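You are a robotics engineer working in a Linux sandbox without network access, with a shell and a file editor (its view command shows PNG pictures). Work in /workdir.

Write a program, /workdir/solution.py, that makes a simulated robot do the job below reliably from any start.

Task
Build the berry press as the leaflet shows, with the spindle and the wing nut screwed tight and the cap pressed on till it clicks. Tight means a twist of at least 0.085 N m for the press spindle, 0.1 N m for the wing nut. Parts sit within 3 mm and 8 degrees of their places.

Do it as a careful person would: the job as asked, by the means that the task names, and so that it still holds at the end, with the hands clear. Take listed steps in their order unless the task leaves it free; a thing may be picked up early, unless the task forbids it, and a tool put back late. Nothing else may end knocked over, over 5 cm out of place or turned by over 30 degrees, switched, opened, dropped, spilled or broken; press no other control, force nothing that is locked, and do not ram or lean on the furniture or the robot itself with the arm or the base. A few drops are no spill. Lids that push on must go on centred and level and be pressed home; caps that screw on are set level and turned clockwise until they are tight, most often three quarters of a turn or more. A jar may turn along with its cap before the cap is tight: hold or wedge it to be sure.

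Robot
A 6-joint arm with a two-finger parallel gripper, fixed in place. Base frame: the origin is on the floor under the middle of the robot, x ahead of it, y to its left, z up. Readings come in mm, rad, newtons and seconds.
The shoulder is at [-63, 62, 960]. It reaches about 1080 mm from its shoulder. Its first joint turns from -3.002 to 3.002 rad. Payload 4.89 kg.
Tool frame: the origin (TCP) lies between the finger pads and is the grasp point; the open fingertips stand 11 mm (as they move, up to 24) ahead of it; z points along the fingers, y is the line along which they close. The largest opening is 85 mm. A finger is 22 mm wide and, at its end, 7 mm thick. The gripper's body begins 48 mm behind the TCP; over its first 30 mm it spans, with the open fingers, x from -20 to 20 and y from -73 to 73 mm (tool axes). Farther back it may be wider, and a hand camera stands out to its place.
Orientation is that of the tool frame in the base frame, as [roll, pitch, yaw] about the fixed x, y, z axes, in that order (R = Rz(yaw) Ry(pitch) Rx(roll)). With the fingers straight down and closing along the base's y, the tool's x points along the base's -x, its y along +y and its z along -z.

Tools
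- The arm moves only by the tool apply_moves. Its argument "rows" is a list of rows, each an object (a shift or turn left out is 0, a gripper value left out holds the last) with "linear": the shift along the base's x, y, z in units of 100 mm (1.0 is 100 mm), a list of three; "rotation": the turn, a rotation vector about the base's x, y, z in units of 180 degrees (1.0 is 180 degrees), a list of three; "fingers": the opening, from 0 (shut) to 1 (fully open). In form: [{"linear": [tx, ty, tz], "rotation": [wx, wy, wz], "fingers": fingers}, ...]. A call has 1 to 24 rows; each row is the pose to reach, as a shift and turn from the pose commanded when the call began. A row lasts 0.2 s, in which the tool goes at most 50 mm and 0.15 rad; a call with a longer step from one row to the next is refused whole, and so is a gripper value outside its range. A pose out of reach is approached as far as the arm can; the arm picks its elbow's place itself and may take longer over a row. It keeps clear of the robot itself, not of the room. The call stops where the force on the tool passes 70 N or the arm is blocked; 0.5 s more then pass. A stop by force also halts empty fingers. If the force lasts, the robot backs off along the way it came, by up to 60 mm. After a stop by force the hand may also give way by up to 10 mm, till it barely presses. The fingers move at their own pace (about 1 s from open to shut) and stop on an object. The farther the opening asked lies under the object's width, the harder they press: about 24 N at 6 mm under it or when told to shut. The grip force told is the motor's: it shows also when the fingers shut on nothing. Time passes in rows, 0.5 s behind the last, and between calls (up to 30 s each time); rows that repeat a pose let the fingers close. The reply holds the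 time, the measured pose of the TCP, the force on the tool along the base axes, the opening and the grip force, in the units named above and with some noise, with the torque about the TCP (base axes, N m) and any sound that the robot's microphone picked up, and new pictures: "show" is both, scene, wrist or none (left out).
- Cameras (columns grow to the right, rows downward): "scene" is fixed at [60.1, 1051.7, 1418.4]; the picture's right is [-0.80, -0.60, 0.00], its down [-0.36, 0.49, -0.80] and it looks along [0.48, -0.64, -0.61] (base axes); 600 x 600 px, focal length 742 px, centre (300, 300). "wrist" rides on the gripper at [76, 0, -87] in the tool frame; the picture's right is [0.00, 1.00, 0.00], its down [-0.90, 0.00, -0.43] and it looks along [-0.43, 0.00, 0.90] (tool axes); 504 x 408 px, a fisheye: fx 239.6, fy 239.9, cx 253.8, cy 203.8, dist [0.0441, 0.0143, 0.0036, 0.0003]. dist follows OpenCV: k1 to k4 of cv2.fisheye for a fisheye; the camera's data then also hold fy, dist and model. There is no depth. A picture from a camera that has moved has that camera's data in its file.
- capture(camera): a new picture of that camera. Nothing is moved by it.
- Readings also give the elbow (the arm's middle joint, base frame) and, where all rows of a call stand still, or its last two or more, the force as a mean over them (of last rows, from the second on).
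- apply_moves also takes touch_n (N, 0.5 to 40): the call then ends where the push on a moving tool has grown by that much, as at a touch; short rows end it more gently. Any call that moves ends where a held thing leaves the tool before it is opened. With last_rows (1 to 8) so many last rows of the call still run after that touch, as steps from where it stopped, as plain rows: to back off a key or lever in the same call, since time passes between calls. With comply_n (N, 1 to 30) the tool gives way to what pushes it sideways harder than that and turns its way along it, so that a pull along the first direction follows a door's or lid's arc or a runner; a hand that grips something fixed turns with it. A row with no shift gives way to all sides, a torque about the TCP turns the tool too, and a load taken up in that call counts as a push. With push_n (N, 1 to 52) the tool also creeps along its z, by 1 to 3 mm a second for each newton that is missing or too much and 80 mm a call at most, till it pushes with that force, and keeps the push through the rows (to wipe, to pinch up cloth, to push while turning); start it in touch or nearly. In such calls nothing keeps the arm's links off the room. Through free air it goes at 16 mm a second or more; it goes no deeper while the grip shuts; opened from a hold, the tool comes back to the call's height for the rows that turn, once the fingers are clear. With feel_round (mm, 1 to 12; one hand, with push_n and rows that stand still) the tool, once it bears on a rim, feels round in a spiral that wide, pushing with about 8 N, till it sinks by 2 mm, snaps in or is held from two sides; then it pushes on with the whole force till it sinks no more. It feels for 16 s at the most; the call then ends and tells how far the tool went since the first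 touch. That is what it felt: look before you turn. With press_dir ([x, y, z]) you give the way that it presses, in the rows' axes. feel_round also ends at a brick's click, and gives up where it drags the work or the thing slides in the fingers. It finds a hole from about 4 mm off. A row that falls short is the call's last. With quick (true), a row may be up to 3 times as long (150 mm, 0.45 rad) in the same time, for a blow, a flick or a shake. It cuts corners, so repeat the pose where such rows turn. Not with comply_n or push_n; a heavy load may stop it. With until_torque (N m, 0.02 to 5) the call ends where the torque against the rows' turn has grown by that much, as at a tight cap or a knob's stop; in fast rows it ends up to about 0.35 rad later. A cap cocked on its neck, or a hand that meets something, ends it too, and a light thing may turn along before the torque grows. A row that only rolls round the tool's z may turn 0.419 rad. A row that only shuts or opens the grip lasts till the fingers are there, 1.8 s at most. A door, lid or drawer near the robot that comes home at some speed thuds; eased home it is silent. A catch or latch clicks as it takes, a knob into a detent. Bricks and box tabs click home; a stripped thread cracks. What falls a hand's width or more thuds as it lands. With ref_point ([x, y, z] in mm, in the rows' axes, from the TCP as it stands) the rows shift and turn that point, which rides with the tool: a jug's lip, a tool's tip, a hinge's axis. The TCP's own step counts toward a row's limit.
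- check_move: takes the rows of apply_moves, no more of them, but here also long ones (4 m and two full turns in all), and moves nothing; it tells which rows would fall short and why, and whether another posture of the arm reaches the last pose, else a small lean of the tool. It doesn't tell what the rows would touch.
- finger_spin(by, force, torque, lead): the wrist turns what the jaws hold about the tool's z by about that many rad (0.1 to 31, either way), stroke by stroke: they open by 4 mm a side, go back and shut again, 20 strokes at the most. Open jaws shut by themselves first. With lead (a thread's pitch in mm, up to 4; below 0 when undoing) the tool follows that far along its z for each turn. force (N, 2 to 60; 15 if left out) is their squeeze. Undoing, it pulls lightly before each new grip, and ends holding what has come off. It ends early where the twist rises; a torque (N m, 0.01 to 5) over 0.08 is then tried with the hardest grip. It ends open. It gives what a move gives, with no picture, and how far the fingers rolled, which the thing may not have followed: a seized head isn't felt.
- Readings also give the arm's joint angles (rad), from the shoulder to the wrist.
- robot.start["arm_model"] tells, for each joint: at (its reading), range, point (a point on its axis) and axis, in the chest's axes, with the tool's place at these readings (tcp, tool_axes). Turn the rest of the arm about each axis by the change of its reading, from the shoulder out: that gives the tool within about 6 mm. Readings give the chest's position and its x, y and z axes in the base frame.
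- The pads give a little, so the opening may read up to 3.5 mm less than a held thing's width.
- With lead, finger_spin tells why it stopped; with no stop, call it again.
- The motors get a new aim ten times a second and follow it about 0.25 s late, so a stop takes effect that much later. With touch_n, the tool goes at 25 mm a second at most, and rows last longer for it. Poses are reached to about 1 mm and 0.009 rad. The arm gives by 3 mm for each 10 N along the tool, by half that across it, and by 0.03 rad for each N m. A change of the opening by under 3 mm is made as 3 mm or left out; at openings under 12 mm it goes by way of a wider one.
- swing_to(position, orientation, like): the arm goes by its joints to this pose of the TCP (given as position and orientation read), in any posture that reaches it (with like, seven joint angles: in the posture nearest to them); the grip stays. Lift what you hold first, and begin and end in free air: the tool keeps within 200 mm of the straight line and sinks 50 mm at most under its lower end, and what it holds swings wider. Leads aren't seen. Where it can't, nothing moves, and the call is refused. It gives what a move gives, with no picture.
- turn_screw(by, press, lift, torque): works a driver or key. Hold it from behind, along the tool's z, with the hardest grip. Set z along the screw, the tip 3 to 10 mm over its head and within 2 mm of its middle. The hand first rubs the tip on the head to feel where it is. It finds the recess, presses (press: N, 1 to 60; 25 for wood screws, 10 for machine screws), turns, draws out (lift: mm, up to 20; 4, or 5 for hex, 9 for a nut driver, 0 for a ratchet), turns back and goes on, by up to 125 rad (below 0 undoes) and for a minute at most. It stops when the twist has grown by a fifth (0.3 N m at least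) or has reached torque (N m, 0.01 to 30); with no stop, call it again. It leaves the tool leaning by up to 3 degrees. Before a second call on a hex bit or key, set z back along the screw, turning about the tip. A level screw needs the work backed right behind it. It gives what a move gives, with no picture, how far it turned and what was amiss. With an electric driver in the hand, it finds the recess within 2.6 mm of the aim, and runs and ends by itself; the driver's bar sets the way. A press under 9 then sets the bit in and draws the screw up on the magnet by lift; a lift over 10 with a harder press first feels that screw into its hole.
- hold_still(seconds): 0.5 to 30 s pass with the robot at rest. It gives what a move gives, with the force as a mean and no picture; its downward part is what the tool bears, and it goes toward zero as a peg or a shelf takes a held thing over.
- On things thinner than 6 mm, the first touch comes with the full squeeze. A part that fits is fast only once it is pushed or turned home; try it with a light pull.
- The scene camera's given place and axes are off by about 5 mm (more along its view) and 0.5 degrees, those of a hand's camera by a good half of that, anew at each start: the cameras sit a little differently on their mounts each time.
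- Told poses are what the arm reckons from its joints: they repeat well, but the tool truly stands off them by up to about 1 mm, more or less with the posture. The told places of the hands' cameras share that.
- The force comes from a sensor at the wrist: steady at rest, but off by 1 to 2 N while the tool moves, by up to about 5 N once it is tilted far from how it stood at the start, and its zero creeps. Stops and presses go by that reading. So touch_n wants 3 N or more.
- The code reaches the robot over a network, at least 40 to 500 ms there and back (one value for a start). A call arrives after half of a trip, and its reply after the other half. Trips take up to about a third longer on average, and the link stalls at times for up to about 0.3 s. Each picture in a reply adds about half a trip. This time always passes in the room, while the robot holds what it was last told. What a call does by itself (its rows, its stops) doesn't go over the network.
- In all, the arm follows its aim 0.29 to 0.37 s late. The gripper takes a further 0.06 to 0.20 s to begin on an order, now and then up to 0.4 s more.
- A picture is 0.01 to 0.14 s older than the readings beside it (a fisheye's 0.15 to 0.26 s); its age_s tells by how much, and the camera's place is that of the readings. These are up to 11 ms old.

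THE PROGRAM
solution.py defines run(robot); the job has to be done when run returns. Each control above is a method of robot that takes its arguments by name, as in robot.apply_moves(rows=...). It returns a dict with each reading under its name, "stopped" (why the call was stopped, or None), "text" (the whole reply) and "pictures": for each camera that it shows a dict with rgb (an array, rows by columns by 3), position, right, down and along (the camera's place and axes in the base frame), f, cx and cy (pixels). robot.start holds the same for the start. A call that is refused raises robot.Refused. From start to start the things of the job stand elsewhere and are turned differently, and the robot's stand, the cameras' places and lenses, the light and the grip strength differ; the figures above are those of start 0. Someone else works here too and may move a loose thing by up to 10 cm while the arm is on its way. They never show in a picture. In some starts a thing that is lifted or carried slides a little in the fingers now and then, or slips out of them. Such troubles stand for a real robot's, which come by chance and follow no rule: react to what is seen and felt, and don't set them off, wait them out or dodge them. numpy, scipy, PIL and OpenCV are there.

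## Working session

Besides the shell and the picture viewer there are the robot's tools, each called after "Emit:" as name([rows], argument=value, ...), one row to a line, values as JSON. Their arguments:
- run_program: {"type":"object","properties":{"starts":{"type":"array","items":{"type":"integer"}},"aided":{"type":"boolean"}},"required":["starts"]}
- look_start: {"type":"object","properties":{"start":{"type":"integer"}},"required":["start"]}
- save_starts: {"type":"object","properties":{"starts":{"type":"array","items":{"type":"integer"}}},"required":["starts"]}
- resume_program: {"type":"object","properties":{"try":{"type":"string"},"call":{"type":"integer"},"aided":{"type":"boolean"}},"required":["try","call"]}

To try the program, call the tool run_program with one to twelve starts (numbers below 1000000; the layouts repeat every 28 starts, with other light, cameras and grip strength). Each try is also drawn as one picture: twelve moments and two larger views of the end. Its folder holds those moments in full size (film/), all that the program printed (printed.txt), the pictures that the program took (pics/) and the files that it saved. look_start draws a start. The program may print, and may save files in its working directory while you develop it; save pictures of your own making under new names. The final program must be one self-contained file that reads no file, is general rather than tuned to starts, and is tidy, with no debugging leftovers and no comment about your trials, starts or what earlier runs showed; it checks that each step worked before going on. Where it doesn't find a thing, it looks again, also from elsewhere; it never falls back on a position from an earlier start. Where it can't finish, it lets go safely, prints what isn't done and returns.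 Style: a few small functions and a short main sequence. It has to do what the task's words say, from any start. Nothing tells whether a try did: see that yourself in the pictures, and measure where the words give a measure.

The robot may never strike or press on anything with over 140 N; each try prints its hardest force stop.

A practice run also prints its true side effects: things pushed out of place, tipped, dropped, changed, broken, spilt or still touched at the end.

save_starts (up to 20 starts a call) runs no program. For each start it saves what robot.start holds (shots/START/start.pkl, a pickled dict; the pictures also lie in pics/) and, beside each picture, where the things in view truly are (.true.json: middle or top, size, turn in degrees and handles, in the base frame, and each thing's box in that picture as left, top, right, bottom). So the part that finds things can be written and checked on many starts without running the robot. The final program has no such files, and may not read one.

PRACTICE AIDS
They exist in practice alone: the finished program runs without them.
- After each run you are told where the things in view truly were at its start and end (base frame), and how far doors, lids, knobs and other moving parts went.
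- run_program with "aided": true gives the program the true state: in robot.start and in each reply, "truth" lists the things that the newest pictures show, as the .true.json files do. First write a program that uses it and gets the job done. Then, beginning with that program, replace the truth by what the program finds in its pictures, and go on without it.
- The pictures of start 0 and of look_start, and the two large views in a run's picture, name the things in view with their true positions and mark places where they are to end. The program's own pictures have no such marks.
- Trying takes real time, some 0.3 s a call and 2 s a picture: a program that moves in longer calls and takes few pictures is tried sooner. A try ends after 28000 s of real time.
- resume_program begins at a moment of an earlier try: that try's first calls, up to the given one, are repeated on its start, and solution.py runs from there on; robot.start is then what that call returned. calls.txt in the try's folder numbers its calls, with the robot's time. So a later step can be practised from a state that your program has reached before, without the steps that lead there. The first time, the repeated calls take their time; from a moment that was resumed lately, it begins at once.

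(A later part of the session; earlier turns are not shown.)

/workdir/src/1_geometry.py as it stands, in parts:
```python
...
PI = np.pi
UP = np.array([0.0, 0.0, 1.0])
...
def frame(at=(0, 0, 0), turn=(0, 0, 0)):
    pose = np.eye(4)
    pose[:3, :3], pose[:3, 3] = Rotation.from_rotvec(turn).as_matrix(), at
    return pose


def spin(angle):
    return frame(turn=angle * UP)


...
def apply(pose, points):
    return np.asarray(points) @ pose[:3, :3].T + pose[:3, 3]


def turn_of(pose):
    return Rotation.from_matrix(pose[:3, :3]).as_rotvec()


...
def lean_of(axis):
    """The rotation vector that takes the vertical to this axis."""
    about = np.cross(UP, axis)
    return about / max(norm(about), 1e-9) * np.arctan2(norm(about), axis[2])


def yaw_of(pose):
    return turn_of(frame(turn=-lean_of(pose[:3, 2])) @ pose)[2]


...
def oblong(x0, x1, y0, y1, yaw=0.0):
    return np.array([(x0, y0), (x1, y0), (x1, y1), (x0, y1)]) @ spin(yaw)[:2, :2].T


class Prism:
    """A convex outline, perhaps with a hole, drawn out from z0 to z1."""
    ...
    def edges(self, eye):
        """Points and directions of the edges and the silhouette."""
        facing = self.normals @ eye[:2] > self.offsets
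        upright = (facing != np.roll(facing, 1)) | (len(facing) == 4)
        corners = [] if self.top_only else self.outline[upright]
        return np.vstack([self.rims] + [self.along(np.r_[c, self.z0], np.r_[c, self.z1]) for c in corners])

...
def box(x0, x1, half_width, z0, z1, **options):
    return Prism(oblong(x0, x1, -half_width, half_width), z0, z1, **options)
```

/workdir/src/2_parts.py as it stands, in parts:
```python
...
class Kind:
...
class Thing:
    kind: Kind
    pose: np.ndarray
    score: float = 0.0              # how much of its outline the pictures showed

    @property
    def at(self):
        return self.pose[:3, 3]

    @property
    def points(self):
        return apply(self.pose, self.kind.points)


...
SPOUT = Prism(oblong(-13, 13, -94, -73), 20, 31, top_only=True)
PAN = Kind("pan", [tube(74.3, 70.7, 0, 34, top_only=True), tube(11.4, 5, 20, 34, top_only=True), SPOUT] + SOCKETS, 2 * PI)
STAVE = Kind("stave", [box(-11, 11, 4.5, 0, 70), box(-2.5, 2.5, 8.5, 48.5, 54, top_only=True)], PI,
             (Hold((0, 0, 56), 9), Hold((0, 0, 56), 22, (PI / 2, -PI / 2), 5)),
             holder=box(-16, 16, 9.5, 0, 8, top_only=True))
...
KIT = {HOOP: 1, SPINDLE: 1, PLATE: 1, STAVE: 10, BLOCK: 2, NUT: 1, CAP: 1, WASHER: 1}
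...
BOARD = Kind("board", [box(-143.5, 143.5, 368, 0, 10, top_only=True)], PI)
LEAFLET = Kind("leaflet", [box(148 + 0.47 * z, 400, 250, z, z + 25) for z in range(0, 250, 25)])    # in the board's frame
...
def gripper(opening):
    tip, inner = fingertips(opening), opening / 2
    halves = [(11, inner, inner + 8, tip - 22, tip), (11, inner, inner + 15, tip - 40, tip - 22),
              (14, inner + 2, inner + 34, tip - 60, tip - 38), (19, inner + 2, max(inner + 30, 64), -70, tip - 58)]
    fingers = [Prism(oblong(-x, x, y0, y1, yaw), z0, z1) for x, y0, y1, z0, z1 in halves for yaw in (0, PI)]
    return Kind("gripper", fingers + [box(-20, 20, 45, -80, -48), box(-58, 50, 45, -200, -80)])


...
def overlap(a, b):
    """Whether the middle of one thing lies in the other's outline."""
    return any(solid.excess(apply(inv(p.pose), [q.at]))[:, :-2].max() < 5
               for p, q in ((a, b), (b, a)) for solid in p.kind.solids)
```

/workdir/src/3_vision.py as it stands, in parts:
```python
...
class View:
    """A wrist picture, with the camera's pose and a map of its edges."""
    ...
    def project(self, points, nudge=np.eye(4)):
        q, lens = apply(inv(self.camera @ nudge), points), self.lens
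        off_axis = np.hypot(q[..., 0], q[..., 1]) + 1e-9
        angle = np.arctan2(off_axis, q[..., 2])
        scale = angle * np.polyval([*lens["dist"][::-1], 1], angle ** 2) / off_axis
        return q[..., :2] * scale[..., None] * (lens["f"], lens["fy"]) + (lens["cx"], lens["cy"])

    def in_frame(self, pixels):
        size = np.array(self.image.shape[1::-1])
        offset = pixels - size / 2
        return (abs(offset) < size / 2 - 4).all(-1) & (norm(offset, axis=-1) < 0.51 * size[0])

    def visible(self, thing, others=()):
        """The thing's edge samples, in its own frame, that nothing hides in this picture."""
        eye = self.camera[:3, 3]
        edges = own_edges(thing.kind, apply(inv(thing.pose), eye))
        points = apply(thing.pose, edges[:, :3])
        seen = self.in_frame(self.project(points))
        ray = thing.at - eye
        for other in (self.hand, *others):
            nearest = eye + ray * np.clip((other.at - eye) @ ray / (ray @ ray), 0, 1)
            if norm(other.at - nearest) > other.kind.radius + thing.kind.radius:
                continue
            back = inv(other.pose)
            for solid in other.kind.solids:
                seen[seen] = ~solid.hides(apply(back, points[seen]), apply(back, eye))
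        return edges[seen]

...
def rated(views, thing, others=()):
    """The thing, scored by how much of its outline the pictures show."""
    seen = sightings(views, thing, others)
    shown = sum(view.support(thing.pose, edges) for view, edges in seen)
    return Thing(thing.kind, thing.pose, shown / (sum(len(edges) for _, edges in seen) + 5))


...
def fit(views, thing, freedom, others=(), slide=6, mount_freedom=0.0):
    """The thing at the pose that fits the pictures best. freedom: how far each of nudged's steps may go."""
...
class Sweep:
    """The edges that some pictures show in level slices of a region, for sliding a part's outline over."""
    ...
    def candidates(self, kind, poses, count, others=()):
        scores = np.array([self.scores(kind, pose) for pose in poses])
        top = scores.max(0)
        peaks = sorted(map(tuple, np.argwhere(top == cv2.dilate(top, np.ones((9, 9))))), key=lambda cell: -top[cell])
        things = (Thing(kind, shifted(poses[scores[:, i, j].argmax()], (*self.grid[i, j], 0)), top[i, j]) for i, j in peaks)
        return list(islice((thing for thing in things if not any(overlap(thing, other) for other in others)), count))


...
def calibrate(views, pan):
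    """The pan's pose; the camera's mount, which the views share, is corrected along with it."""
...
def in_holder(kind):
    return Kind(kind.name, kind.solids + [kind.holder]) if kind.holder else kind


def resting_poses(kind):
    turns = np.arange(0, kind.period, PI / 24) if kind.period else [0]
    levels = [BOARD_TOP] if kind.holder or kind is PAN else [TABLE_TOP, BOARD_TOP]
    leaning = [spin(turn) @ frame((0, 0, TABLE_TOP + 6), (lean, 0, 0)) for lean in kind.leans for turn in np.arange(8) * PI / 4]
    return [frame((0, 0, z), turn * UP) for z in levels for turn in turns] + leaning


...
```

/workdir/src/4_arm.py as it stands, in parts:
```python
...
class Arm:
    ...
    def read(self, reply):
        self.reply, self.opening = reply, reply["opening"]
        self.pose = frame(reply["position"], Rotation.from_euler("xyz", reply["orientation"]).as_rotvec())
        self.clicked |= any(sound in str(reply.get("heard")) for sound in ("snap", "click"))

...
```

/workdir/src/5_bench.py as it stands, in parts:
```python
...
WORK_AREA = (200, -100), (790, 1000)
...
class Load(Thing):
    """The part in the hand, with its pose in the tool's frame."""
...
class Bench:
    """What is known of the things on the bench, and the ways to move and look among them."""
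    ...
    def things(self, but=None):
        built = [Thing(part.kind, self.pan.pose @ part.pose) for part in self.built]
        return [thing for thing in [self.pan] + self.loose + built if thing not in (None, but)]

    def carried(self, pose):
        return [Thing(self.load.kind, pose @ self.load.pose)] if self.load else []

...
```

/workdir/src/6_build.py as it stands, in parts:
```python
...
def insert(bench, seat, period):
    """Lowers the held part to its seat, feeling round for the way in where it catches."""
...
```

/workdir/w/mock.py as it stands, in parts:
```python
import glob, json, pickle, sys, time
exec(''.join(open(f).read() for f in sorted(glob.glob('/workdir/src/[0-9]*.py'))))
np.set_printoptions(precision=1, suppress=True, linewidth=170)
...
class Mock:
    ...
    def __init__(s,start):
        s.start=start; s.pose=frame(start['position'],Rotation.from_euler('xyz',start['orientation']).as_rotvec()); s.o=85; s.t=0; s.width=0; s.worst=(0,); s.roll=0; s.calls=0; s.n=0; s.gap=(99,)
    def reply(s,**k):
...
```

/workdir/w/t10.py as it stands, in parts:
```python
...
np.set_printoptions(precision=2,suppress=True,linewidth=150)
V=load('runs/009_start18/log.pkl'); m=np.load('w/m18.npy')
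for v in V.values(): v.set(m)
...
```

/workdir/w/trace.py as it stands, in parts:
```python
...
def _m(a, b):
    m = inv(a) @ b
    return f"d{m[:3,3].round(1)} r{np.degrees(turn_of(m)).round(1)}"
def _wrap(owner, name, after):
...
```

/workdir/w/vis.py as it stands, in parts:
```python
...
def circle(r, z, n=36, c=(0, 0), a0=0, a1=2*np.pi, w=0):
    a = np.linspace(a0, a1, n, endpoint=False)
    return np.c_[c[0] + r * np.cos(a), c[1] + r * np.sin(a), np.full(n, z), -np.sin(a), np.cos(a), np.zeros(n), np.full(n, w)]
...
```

View /workdir/runs/017_start3/film.png

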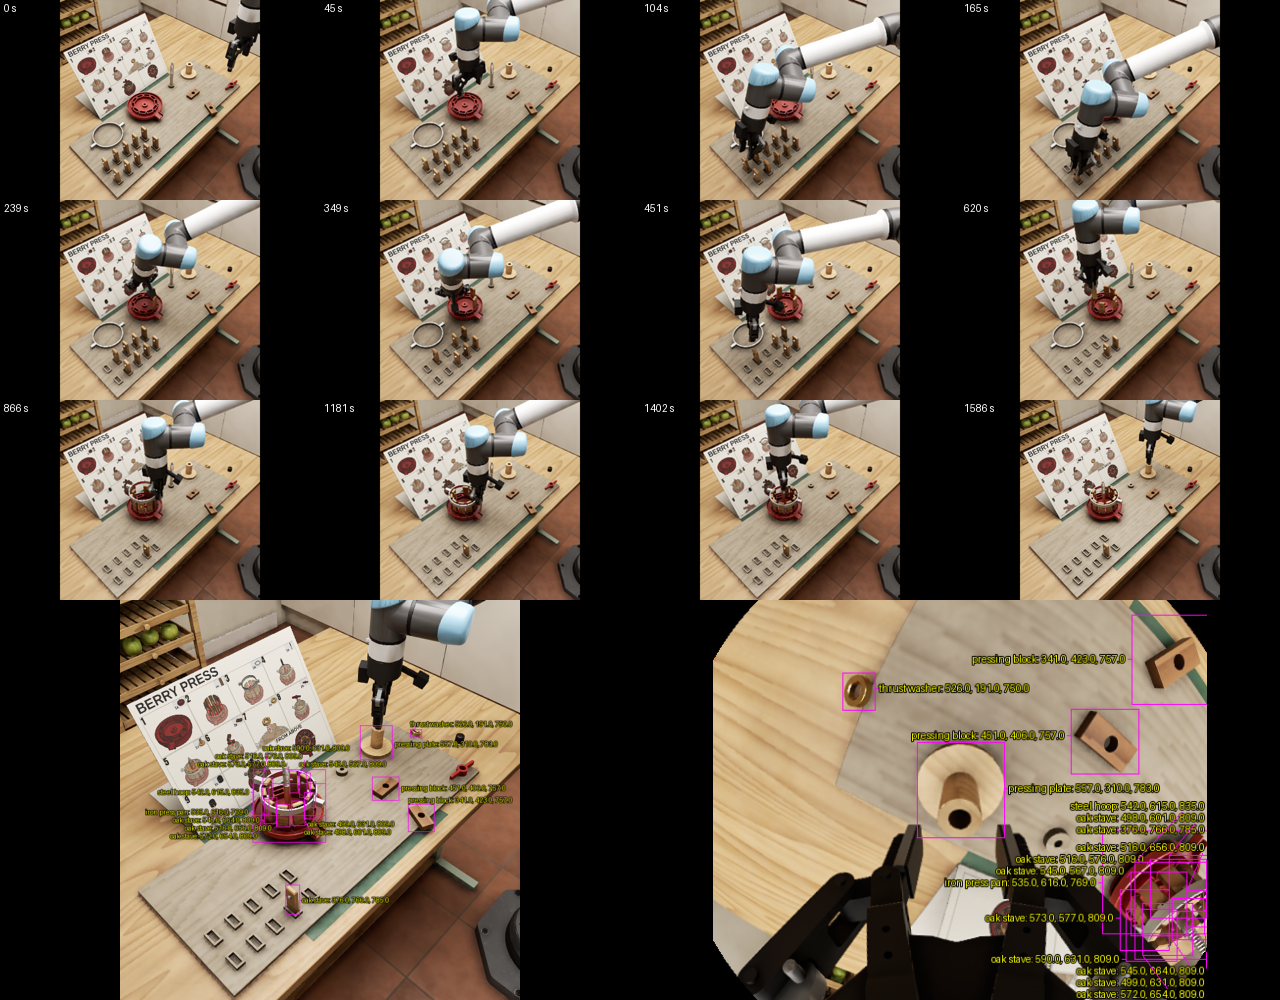

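```bash
cd /workdir && tail -c +9000 runs/017_start3/printed.txt | cut -c1-200 | sed -n 1,75p | sed "s/call apply_moves {'push_n': 10, 'feel_round': 4, 'press_dir': \[0, 0, -1\]}/FR/"
```

```text
 0.5 -0.3  1.9] r[0.1 1.6 0. ] s 0.24 o 8.7
[ 620.3 c264]   stayed pan True d[ 0.5 -0.3  0. ] r[ 0.  0. -0.] s 0.40
[ 622.8 c266]   load True d[ 0.1 -0.2 -0.4] r[0.1 0.2 0. ] s 0.25 o 8.7
[ 622.8 c266]   stayed pan True d[ 0.3 -0.4  0. ] r[ 0.   0.  -0.1] s 0.39
[ 630.9 c268]   feel 1.9 touch [-0.1  0.2] F [-0.3, -0.5, 0.0] o 8.7
[ 640.5 c274]   SITS stave True d[-0.4 -1.  -2.3] r[-0.4 -0.1 -0. ] s 0.35
[ 646.7 c278] measure True stave [376.1 719.9 750. ] yaw -0.3 tilt 0.0 s 0.23 d[ 0.3 -0.6  0. ] r[ 0.   0.  -0.4] [0.22, 0.24]
[ 646.7 c278]   grip w 9 yaw -0 lean 0 gap 10.0
[ 651.8 c280]   stayed stave True d[-0.6  0.1  0. ] r[0. 0. 1.] s 0.24
[ 655.1 c281]   feel -0.2  [-0.1 -0.4] F [-0.1, -0.5, -0.2] o 23.2
[ 662.5 c285]   load True d[ 0.   0.1 -0.9] r[ 0.  1. -0.] s 0.30 o 8.7
[ 662.5 c285]   stayed pan True d[0.5 0.3 0. ] r[0.  0.  0.1] s 0.43
[ 670.3 c287]   feel 1.5  [0.2 0.3] F [-0.2, -0.7, 2.2] o 8.7
[ 679.8 c293]   SITS stave True d[-0.   0.1 -2.5] r[-0.3 -0.   1. ] s 0.44
[ 685.9 c297] measure True hoop [545.9 809.8 749.7] yaw 89.0 tilt 0.0 s 0.45 d[-0.  -0.5 -0.1] r[ 0.   0.  -1.2] [0.55, 0.51]
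[ 685.9 c297]   grip w 12 yaw 89 lean 0 gap 2.3
[ 690.3 c299]   stayed hoop True d[0.3 0.2 0. ] r[0.  0.  0.4] s 0.16
[ 693.4 c300]   feel 0.3  [ 0.  -0.1] F [0.2, -0.7, -0.1] o 26.5
[ 701.0 c304]   load False d[-0.3 -0.3  1.9] r[0.  1.7 0.2] s 0.19 o 12.0
[ 701.0 c304]   stayed pan True d[0.2 0.2 0. ] r[ 0.  0. -0.] s 0.28
[ 703.5 c306]   load True d[-0.4 -0.3 -1. ] r[0.  0.6 0.3] s 0.30 o 12.0
[ 703.5 c306]   stayed pan True d[0.6 0.3 0. ] r[ 0.   0.  -0.2] s 0.27
[ 708.0 c308]   feel 5.4 touch [0.2 0.4] F [0.2, -0.9, -2.5] o 12.0
[ 725.6 c309]    FR stopped: None heard: None [473.7, 595.8, 853.5] F [-0.5, -4.1, 5.9] T [0.07, 0.03, -0.04] o 12.0 []
[ 726.9 c310]   feel 5.4 touch [ 0.1 -0.2] F [0.0, -1.3, -0.2] o 12.0
[ 744.5 c311]    FR stopped: None heard: None [473.0, 592.9, 852.6] F [-1.0, -0.8, 5.3] T [-0.01, 0.0, -0.01] o 12.0 []
[ 754.7 c317]   SITS hoop False d[ 1.6 -2.6  0.2] r[0.2 0.5 1.6] s 0.52
Trying again: the hoop is not at its seat.
[ 762.7 c323] measure True hoop [541.6 617.2 827.5] yaw -160.6 tilt 0.8 s 0.00 d[ 0.1 -0.1 -0.3] r[0.3 0.2 0. ] [0.52, 0.55]
[ 762.7 c323]   grip w 12 yaw 19 lean 1 gap 8.3
[ 766.5 c325]   stayed hoop True d[-0.3  0.6  0. ] r[-0.  -0.   0.4] s 0.41
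[ 769.6 c326]   feel -0.3  [-0.2  0.4] F [0.2, -0.5, -0.4] o 26.0
[ 775.2 c330]   load False d[0.1 0.4 4.4] r[-0.   1.   0.4] s 0.31 o 12.0
[ 775.2 c330]   stayed pan True d[ 0.4 -0.2  0. ] r[ 0.  0. -0.] s 0.27
[ 777.7 c332]   load False d[0.2 0.3 1.4] r[-0.   0.9  0.3] s 0.31 o 12.0
[ 777.7 c332]   stayed pan True d[0.2 0.4 0. ] r[ 0.   0.  -0.2] s 0.27
[ 780.3 c334]   load True d[0.3 0.  0.5] r[-0.   0.2  0. ] s 0.30 o 12.0
[ 780.3 c334]   stayed pan True d[0.4 0.3 0. ] r[ 0.   0.  -0.1] s 0.31
[ 784.7 c336]   feel 8.3 touch [ 0.1 -0. ] F [-0.2, -0.7, -3.0] o 12.0
[ 802.5 c337]    FR stopped: None heard: None [477.3, 596.2, 852.3] F [-1.0, -1.2, 4.8] T [0.05, 0.08, -0.02] o 12.0 []
[ 803.9 c338]   feel 5.0 touch [0.2 0. ] F [-0.1, -0.4, -0.1] o 12.0
[ 821.5 c339]    FR stopped: None heard: None [477.3, 596.2, 852.2] F [-1.3, -2.1, 2.8] T [0.16, 0.05, 0.0] o 12.0 []
[ 822.8 c340]   feel 4.9 touch [ 0.1 -0.2] F [-0.1, -1.0, 0.3] o 12.0
[ 840.4 c341]    FR stopped: None heard: None [477.1, 596.0, 852.1] F [-1.2, -1.5, 3.5] T [0.03, -0.04, -0.03] o 12.0 []
[ 841.8 c342]   feel 4.8 touch [-0.1  0.3] F [-0.4, -1.1, -0.1] o 12.0
[ 859.4 c343]    FR stopped: None heard: None [476.6, 599.5, 852.5] F [-1.1, -4.6, 4.3] T [-0.03, -0.08, -0.17] o 12.0 []
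Trying again: the hoop did not go in.
[ 863.0 c346]   load False d[ 0.4 -0.1  2.8] r[-0.   1.3 -0.1] s 0.32 o 12.0
[ 863.0 c346]   stayed pan True d[0.1 0.1 0. ] r[ 0.   0.  -0.1] s 0.28
[ 865.6 c348]   load True d[-0.   0.   0.8] r[-0.   0.4  0. ] s 0.33 o 12.0
[ 865.6 c348]   stayed pan True d[-0.1  0.2  0. ] r[ 0.   0.  -0.1] s 0.36
[ 870.0 c350]   feel 8.6 touch [0.9 0.1] F [0.3, -0.5, -2.7] o 12.0
[ 887.8 c351]    FR stopped: None heard: None [478.2, 595.8, 851.8] F [-1.0, -1.6, 5.7] T [0.2, 0.01, 0.0] o 12.0 []
[ 889.1 c352]   feel 5.9 touch [0.3 0.2] F [-0.7, -1.5, 0.0] o 12.0
[ 906.7 c353]    FR stopped: None heard: None [478.7, 596.3, 851.8] F [-2.5, 1.4, 5.6] T [0.1, 0.08, 0.02] o 12.0 []
[ 908.1 c354]   feel 6.0 touch [0.3 0.3] F [-1.4, -0.2, -0.1] o 12.0
[ 925.7 c355]    FR stopped: None heard: None [479.7, 597.2, 851.8] F [-1.4, -1.8, 4.2] T [0.03, 0.06, -0.03] o 12.0 []
[ 927.0 c356]   feel 5.8 touch [ 0.1 -0.5] F [-0.9, -0.4, -0.2] o 12.0
[ 944.7 c357]    FR stopped: None heard: None [479.5, 597.1, 851.8] F [-1.2, -3.3, 5.7] T [0.01, 0.03, -0.09] o 12.0 []
Trying again: the hoop did not go in.
[ 948.3 c360]   load False d[0.2 0.  2.1] r[-0.   1.4  0. ] s 0.33 o 12.0
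[ 948.3 c360]   stayed pan True d[-0.6  0.1  0. ] r[ 0.   0.  -0.1] s 0.33
[ 950.8 c362]   load True d[ 0.  -0.   0.5] r[-0.   0.5 -0. ] s 0.43 o 12.0
[ 950.8 c362]   stayed pan True d[-0.2 -0.1  0. ] r[ 0.  0. -0.] s 0.32
[ 955.2 c364]   feel 8.3 touch [0.5 0.4] F [-0.2, -0.7, -2.6] o 12.0
[ 973.0 c365]    FR stopped: None heard: None [479.8, 595.4, 851.7] F [-1.5, 0.2, 5.3] T [0.09, -0.1, -0.06] o 12.0 []
[ 974.3 c366]   feel 6.1 touch [-0.1  0.4] F [-0.2, 0.1, 0.7] o 12.0
[ 991.9 c367]    FR stopped: None heard: None [479.2, 597.1, 851.9] F [-2.0, -3.0, 5.9] T [0.11, -0.08, -0.05] o 12.0 []
[ 993.3 c368]   feel 6.3 touch [ 0.1 -0.2] F [-1.0, -1.4, 0.2] o 12.0
[1010.9 c369]    FR stopped: None heard: None [479.0, 594.2, 851.0] F [-0.1, -2.2, 5.6] T [0.06, 0.0, -0.06] o 12.0 []
[1012.3 c370]   feel 5.6 touch [0.4 0.5] F [-0.5, -1.1, 0.9] o 12.0
[1029.9 c371]    FR stopped: None heard: None [477.2, 595.0, 851.4] F [-1.0, -3.7, 6.9] T [0.04, -0.05, -0.07] o 12.0 []
Trying again: the hoop did not go in.
[1033.5 c374]   load False d[ 0.6  0.  -2.6] r[-0.  -2.6  0. ] s 0.38 o 12.0
[1033.5 c374]   stayed pan True d[-0.6 -0.2  0. ] r[0.  0.  0.1] s 0.34
```

```bash
cd /workdir && cat > w/lab.py <<'E'
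import glob, pickle, time, sys
exec(''.join(open(f).read() for f in sorted(glob.glob('/workdir/src/[0-9]*.py'))))
np.set_printoptions(precision=2, suppress=True, linewidth=170)
KINDS={k.name:k for k in list(KIT)+[PAN]}
def toolpose(d):
    T = np.eye(4); T[:3,:3] = Rotation.from_euler('xyz', d['orientation']).as_matrix(); T[:3,3] = d['position']; return T
def load(path):
    L = pickle.load(open(path + '/log.pkl', 'rb')); mount = np.eye(4)
    V = {n: View(d['pictures']['wrist'], Thing(gripper(round(d['opening'])), toolpose(d)), mount) for n, d in L if 'wrist' in d['pictures']}
    return V, dict(L), mount
class Log:
    def __init__(s, path):
        L = pickle.load(open('/workdir/runs/' + path + '/log.pkl', 'rb'))
        s.raw = {e[1]: e for e in L if e[0] == 'view'}; s.calls = {e[1]: e for e in L if e[0] == 'call'}; s.ids = list(s.raw)
        s.mount = s.raw[s.ids[-1]][5]['mount'].copy()
    def view(s, c):
        _, _, lens, pose, o, _ = s.raw[c]
        return View(dict(lens, rgb=cv2.imdecode(lens['rgb'], 1)), Thing(gripper(round(o)), pose), s.mount)
    def bench(s, c):
        _, _, _, pose, o, st = s.raw[c]; b = Bench.__new__(Bench)
        b.arm = type('A', (), dict(pose=pose, aim=pose, opening=o))()
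        b.board = None if st['board'] is None else Thing(BOARD, st['board']); b.leaflet = b.board and Thing(LEAFLET, b.board.pose)
        b.pan = None if st['pan'] is None else Thing(PAN, st['pan'])
        b.loose = [Thing(KINDS[n], p) for n, p in st['loose']]; b.built = [Thing(KINDS[n], p) for n, p in st['built']]
        l = st['load']; b.load = l and Load(KINDS[l[0]], l[1], width=l[2], taken_at=l[3])
        return b
def overlay(v, things, half=60, k=4, others=(), centre=None, label='', dots=True):
    uvs = [v.project(apply(t.pose, v.visible(t, others)[:, :3])) for t in things]
    uv = np.vstack(uvs) if uvs else np.zeros((0,2)); c = (uv.mean(0) if centre is None and len(uv) else np.array(centre if centre is not None else (252,204))).round()
    A = np.array([[k, 0, (half - c[0]) * k], [0, k, (half - c[1]) * k]], float)
    im = cv2.warpAffine(v.lens['rgb'][:, :, ::-1], A, (int(2 * half * k),) * 2, flags=cv2.INTER_CUBIC)
    for p in uv[:len(uv)*dots] @ A[:, :2].T + A[:, 2]: cv2.circle(im, tuple(np.round(p * 16).astype(int)), 16, (0, 255, 0), -1, cv2.LINE_AA, 4)
    cv2.putText(im, label, (5, 20), 0, 0.6, (0, 255, 255), 2)
    return im
def sheet(ims, cols, path='/workdir/w/a.png'):
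    ims = list(ims)
    while len(ims) % cols: ims.append(ims[0] * 0)
    cv2.imwrite(path, np.vstack([np.hstack(ims[i:i + cols]) for i in range(0, len(ims), cols)]))
def desc(t): return f"{t.kind.name:8s} {t.at.round(1)} yaw {np.degrees(yaw_of(t.pose)):6.1f} tilt {np.degrees(norm(lean_of(t.pose[:3,2]))):4.1f} s {t.score:.2f}"
def dm(a, b):
    m = inv(a) @ b
    return f"d{m[:3,3].round(1)} r{np.degrees(turn_of(m)).round(1)}"
E
cat > w/t19.py <<'E'
exec(open('/workdir/w/lab.py').read())
out=[]
for r in ('017_start0','017_start22','017_start3'):
    L=Log(r); L.mount[:]=np.eye(4); vs=[L.view(c) for c in L.ids[:11]]; b=L.bench(L.ids[11])
    sw=Sweep(vs,*WORK_AREA); print(r,desc(b.board))
    for c in sw.candidates(PAN,resting_poses(PAN),3): print('  ',desc(c),overlap(c,b.leaflet))
    g=sw.candidates(PAN,resting_poses(PAN),1,[b.leaflet])[0]
    cv=[L.view(c) for c in L.ids[11:16]]; p=calibrate(cv,g); print('  ->',desc(p),L.mount[:3,3])
    out+=[overlay(v,[p],200,0.65,centre=(252,204)) for v in cv]
sheet(out,5)
E
python3 w/t19.py
```

```text
017_start0 board    [517.4 418.7 740. ] yaw    0.4 tilt  0.0 s 0.00
   pan      [490. 436. 750.] yaw  135.0 tilt  0.0 s 0.47 True
   pan      [474. 436. 750.] yaw  -67.5 tilt  0.0 s 0.24 True
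   pan      [574. 656. 750.] yaw  142.5 tilt  0.0 s 0.16 False
  -> pan      [572.  644.5 750. ] yaw -174.4 tilt  0.0 s 0.03 [  2.74   8.15 -12.15]
017_start22 board    [424.4 518.2 740. ] yaw    0.0 tilt  0.0 s 0.00
   pan      [356. 552. 750.] yaw  -22.5 tilt  0.0 s 0.50 True
   pan      [342. 582. 750.] yaw -127.5 tilt  0.0 s 0.18 False
   pan      [364. 584. 750.] yaw -165.0 tilt  0.0 s 0.17 False
  -> pan      [342.9 580.7 750. ] yaw -166.6 tilt  0.0 s 0.07 [-0.28  3.52 -2.68]
017_start3 board    [476.9 565.4 740. ] yaw   -0.2 tilt  0.0 s 0.00
   pan      [546. 616. 750.] yaw   90.0 tilt  0.0 s 0.47 False
   pan      [534. 786. 750.] yaw  -15.0 tilt  0.0 s 0.15 False
   pan      [536. 802. 750.] yaw  -75.0 tilt  0.0 s 0.15 False
  -> pan      [544.  615.1 749.6] yaw -162.2 tilt  0.0 s 0.55 [ 1.89  1.   -4.18]
```

View /workdir/w/a.png

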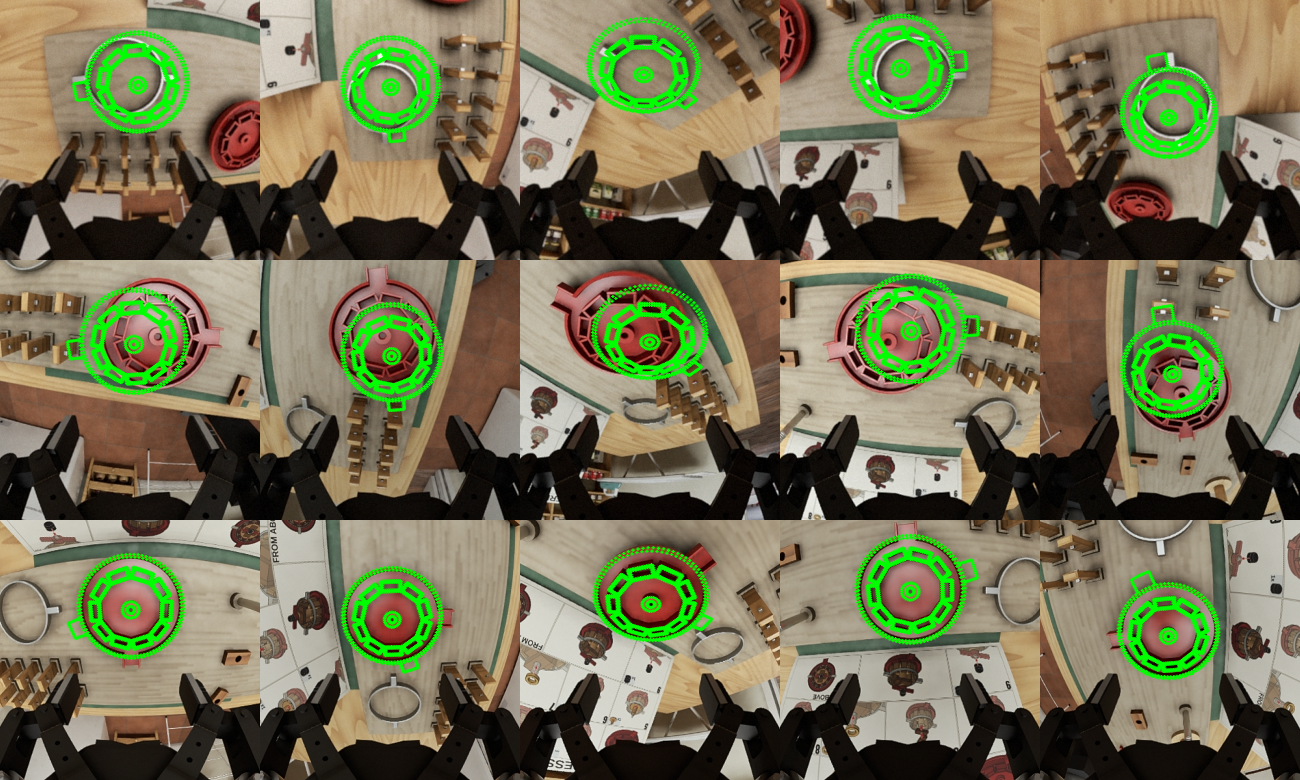

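```bash
cd /workdir && cat > w/t20.py <<'E'
exec(open('/workdir/w/lab.py').read())
L=Log('017_start3'); out=[]
for c in (44,64,116,135,137,143,167,225,264,285):
    b=L.bench(c); v=L.view(c); t=b.carried(b.arm.pose)
    out.append(overlay(v,t,65,2,label=str(c)))
for c in (304,306,330,334,348):
    b=L.bench(c); v=L.view(c); t=b.carried(b.arm.pose)
    out.append(overlay(v,t,162.5,.8,label=str(c)))
for c,k in ((416,2),(438,1)):
    b=L.bench(c); v=L.view(c); t=b.carried(b.arm.pose)
    out.append(overlay(v,t,130/k,k,label=str(c)))
p=L.bench(44).pan.pose@spin(2*PI/5)
for c in L.ids[11:14]:
    out.append(overlay(L.view(c),[Thing(Kind('s',[SPOUT]),p)],32.5,4))
sheet(out,5)
E
python3 w/t20.py
```

```text
(no output)
```

View /workdir/w/a.png

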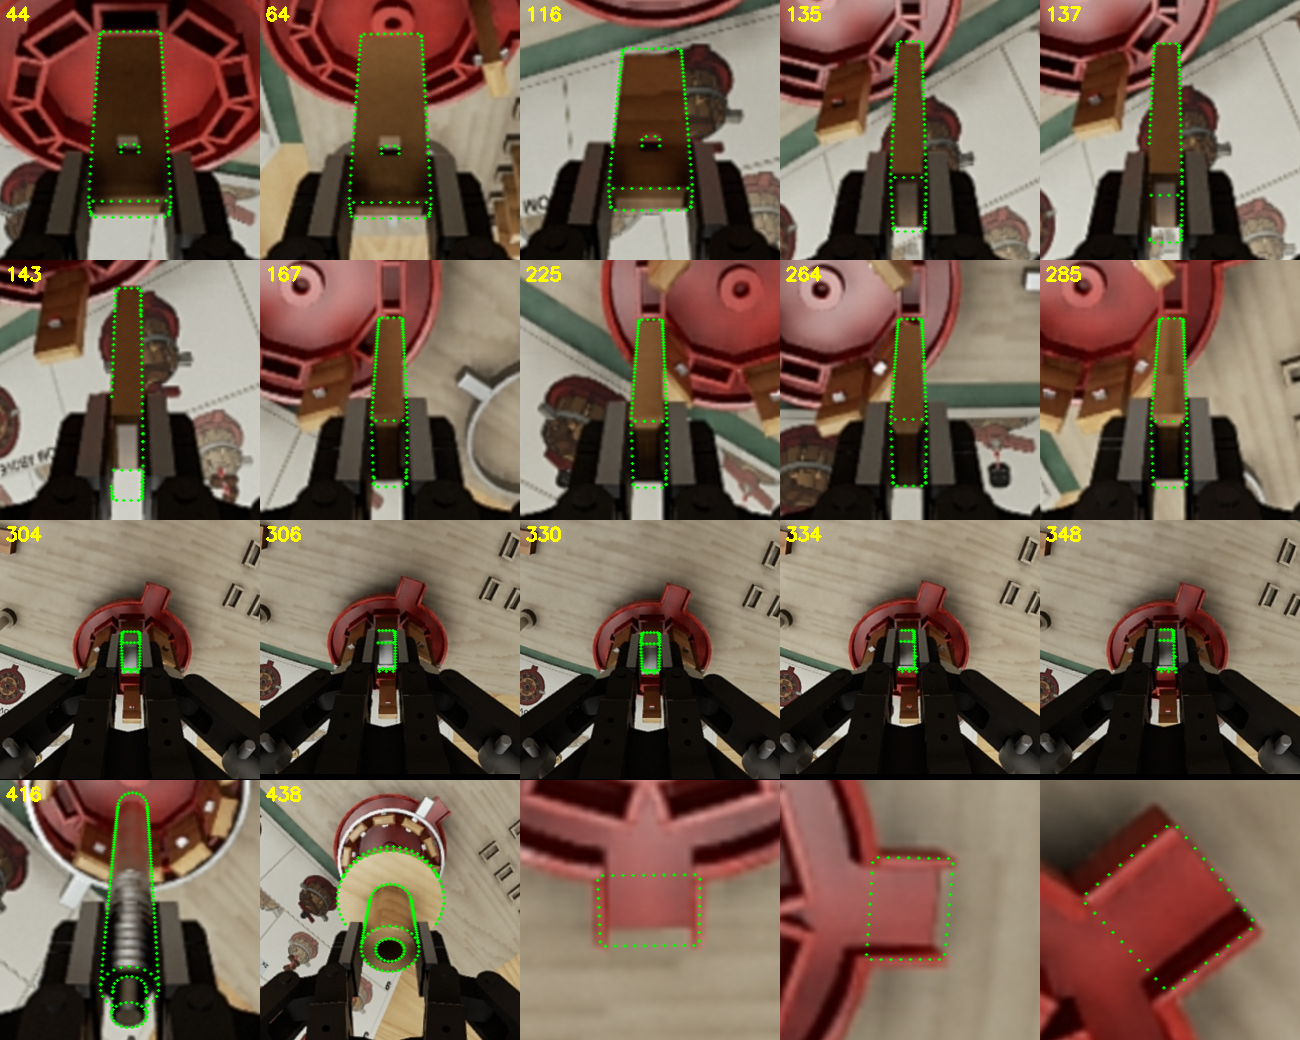

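```bash
cd /workdir && cat > w/t21.py <<'E'
exec(open('/workdir/w/lab.py').read())
L=Log('017_start3'); out=[]
for c in (35,37,160,162,177,179,208,210):
    if c not in L.raw: continue
    b=L.bench(c); v=L.view(c)
    ts=[t for t in b.loose if t.kind is STAVE]; t=min(ts,key=lambda t:abs(apply(inv(b.arm.pose),t.at+35*UP)[:2]-(20,0)).max())
    t=Thing(in_holder(STAVE),frame((t.at[0],t.at[1],750)))
    for dots in (0,1): out.append(overlay(v,[t],40,4,b.things(),label=str(c),dots=dots))
for c in (153,154,156,234,272,274):
    if c not in L.raw: continue
    b=L.bench(c); v=L.view(c); t=b.loose[-1]
    for dots in (0,1): out.append(overlay(v,[t],40,4,b.things(but=t),label=str(c),dots=dots))
sheet(out[:4]+out[8:12]+out[-8:-4],4)
E
python3 w/t21.py
```

```text
(no output)
```

View /workdir/w/a.png

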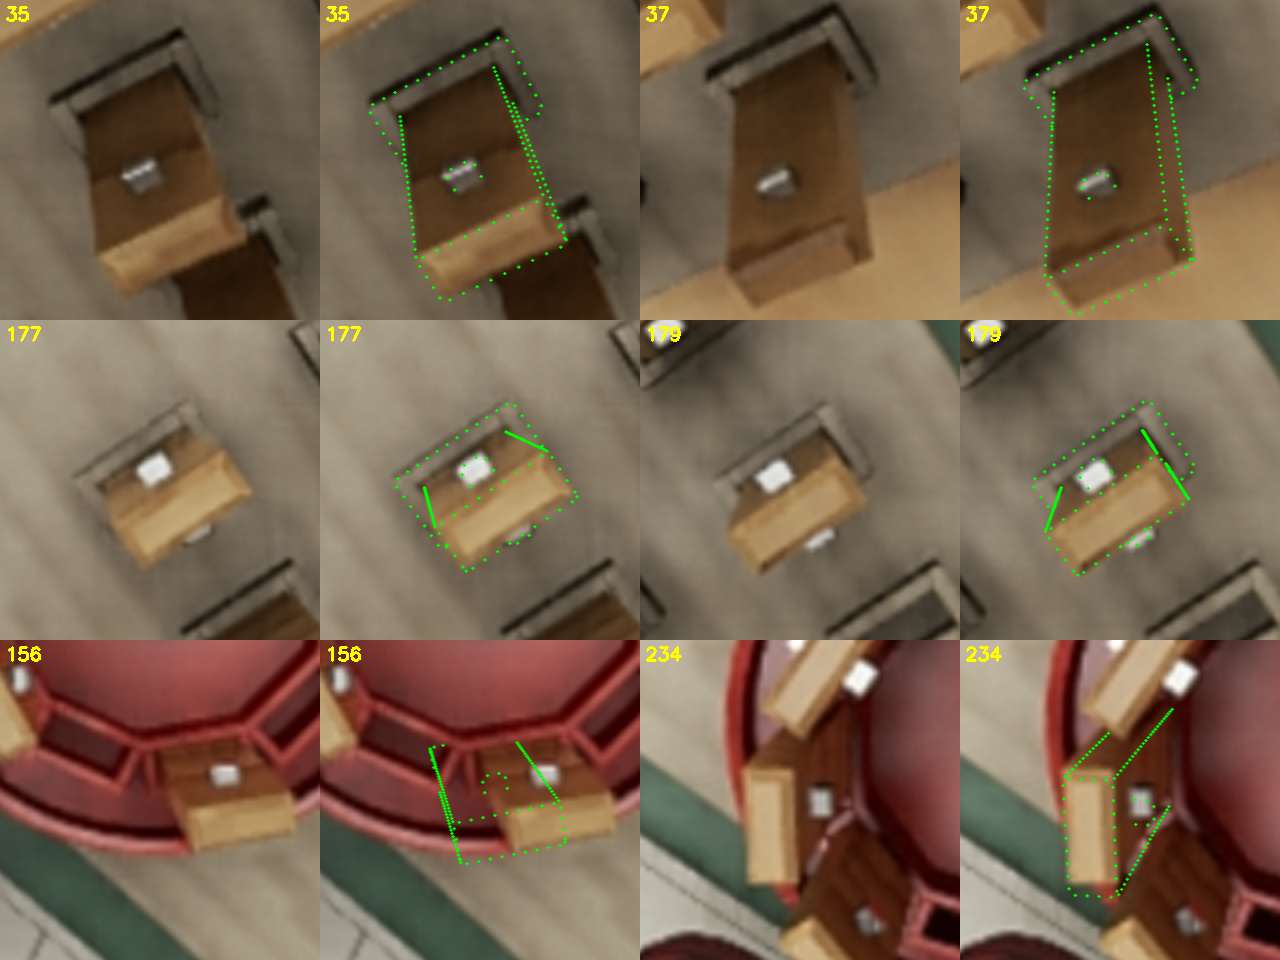

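```bash
cd /workdir && python3 - <<'E'
import sys; sys.path.insert(0,'w'); from sub import sub
sub('src/3_vision.py',('''        points = apply(thing.pose, edges[:, :3])
        seen = self.in_frame(self.project(points))
''','''        points = apply(thing.pose, edges[:, :3])
        rays = points - eye
        lengths = norm(np.cross(edges[:, 3:] @ thing.pose[:3, :3].T, rays), axis=1) / norm(rays, axis=1)
        seen = self.in_frame(self.project(points)) & (np.diff(np.cumsum(lengths).round(), prepend=0) > 0)
'''),("that nothing hides in this picture.","that nothing hides; foreshortened edges get fewer."))
E
cat > w/t22.py <<'E'
exec(open('/workdir/w/lab.py').read())
L=Log('017_start3'); cases=[]
for c0,c1 in ((35,37),(55,57),(74,76),(107,109),(126,128),(158,160),(177,179),(206,208),(236,238),(276,278)):
    b=L.bench(c0); vs=[L.view(c0),L.view(c1)]; mid=(vs[0].hand.pose@frame((20,0,100))+vs[1].hand.pose@frame((20,0,100)))[:3,3]/2
    t=min([t for t in b.loose if t.kind is STAVE],key=lambda t:norm(t.at+35*UP-mid))
    cases.append((vs,frame((*t.at[:2],750)),b.things(but=t)))
def ev(p,show=False):
    h,cx,cy,ht,sz,sw,sy,hx,hy,hz,top=p
    sol=[box(-11,11,4.5,0,h),box(-sw,sw,sy,sz-5,sz,top_only=True),box(-hx,hx,hy,0,hz,top_only=True)]+[box(-cx,cx,cy,h,ht,top_only=True)]*top
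    K=Kind('s',sol); r=[fit(vs,Thing(K,pose),(3,3,0.3,0,0,5),o,2) for vs,pose,o in cases]
    if show: print([tuple(round(float(rated([v],t,c[2]).score),2) for v in c[0]) for t,c in zip(r,cases)], np.mean([t.at-np.round(t.at/5)*5 for t in r],0))
    return np.mean([t.score for t in r])
p=[68,9,2.5,70,54,2.5,8.5,16,9.5,8,0]; best_=ev(p,1); print(best_)
for rnd in range(2):
  for k,d in ((0,.7),(4,1.5),(5,.4),(6,.5),(7,.5),(8,.5),(9,1.5),(10,1)):
    for s in (1,-1):
        while True:
            q=list(p); q[k]+=s*d
            if q[10] not in (0,1): break
            e=ev(q)
            if e>best_+0.001: p,best_=q,e
            else: break
  print(p,best_)
ev(p,1)
E
cat > w/t23.py <<'E'
exec(open('/workdir/w/lab.py').read())
cases=[]
for s in (1,2,3,4,8,11):
    V,L,mount=load(f'runs/016_start{s}'); mount[:],pan=pickle.load(open(f'w/cal{s}.pkl','rb')); cases.append(([V[f'pan{k}'] for k in range(5)],pan))
def K(p):
    a,b,y0,y1,z,yf,zf=p
    return Kind('s',[Prism(oblong(a,b,-y1,-y0),20,z,top_only=True),Prism(oblong(-b,-a,-y1,-y0),20,z,top_only=True)])
def ev(p): return np.mean([rated(vs,Thing(K(p),pose)).score for vs,pose in cases])
p=[11,14,74,95,33,0,0]; best_=ev(p); print(best_)
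for rnd in range(3):
  for k,d in ((0,.4),(1,.4),(3,.5),(4,.7)):
    for s in (1,-1):
        while True:
            q=list(p); q[k]+=s*d; e=ev(q)
            if e>best_+0.001: p,best_=q,e
            else: break
  print(p,best_)
for vs,pose in cases: print([round(float(rated(vs,Thing(K(p),pose@spin(k*PI/5))).score),2) for k in range(10)])
E
python3 w/t22.py > w/o1.txt 2>&1 & python3 w/t23.py; wait; cat w/o1.txt
```

```text
0.3085321621369337
[11.4, 14, 74, 93.5, 33.7, 0, 0] 0.41402932096959627
[11.4, 14, 74, 93.5, 33.7, 0, 0] 0.41402932096959627
[11.4, 14, 74, 93.5, 33.7, 0, 0] 0.41402932096959627
[0.37, -0.06, -0.01, -0.07, -0.08, -0.11, -0.09, -0.13, -0.07, -0.22]
[0.4, -0.06, -0.01, -0.07, -0.11, -0.11, -0.11, -0.09, -0.11, -0.18]
[0.44, -0.13, -0.07, -0.03, -0.07, -0.27, -0.15, -0.1, -0.08, -0.11]
[0.43, -0.12, -0.05, -0.0, -0.08, -0.23, -0.11, -0.07, -0.09, -0.12]
[0.45, -0.09, -0.12, -0.13, -0.06, 0.01, -0.05, -0.18, -0.17, -0.08]
[0.4, -0.15, -0.03, -0.03, -0.1, -0.21, -0.13, -0.06, -0.07, -0.13]
[(0.44, 0.5), (0.5, 0.46), (0.3, 0.54), (0.33, 0.41), (0.37, 0.33), (0.25, 0.39), (0.24, 0.17), (0.25, 0.2), (0.25, 0.25), (0.19, 0.17)] [ 0.97  0.08 -0.16]
0.3366358254758627
[67.3, 9, 2.5, 70, 52.5, 2.5, 8.5, 16, 9.0, 8, 1] 0.3640956789221086
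[68.0, 9, 2.5, 70, 52.5, 2.5, 8.5, 16, 9.0, 8, 1] 0.3667160086638322
[(0.39, 0.46), (0.51, 0.45), (0.33, 0.49), (0.38, 0.41), (0.42, 0.39), (0.27, 0.41), (0.28, 0.32), (0.29, 0.27), (0.28, 0.34), (0.21, 0.27)] [ 1.    0.11 -0.09]
```

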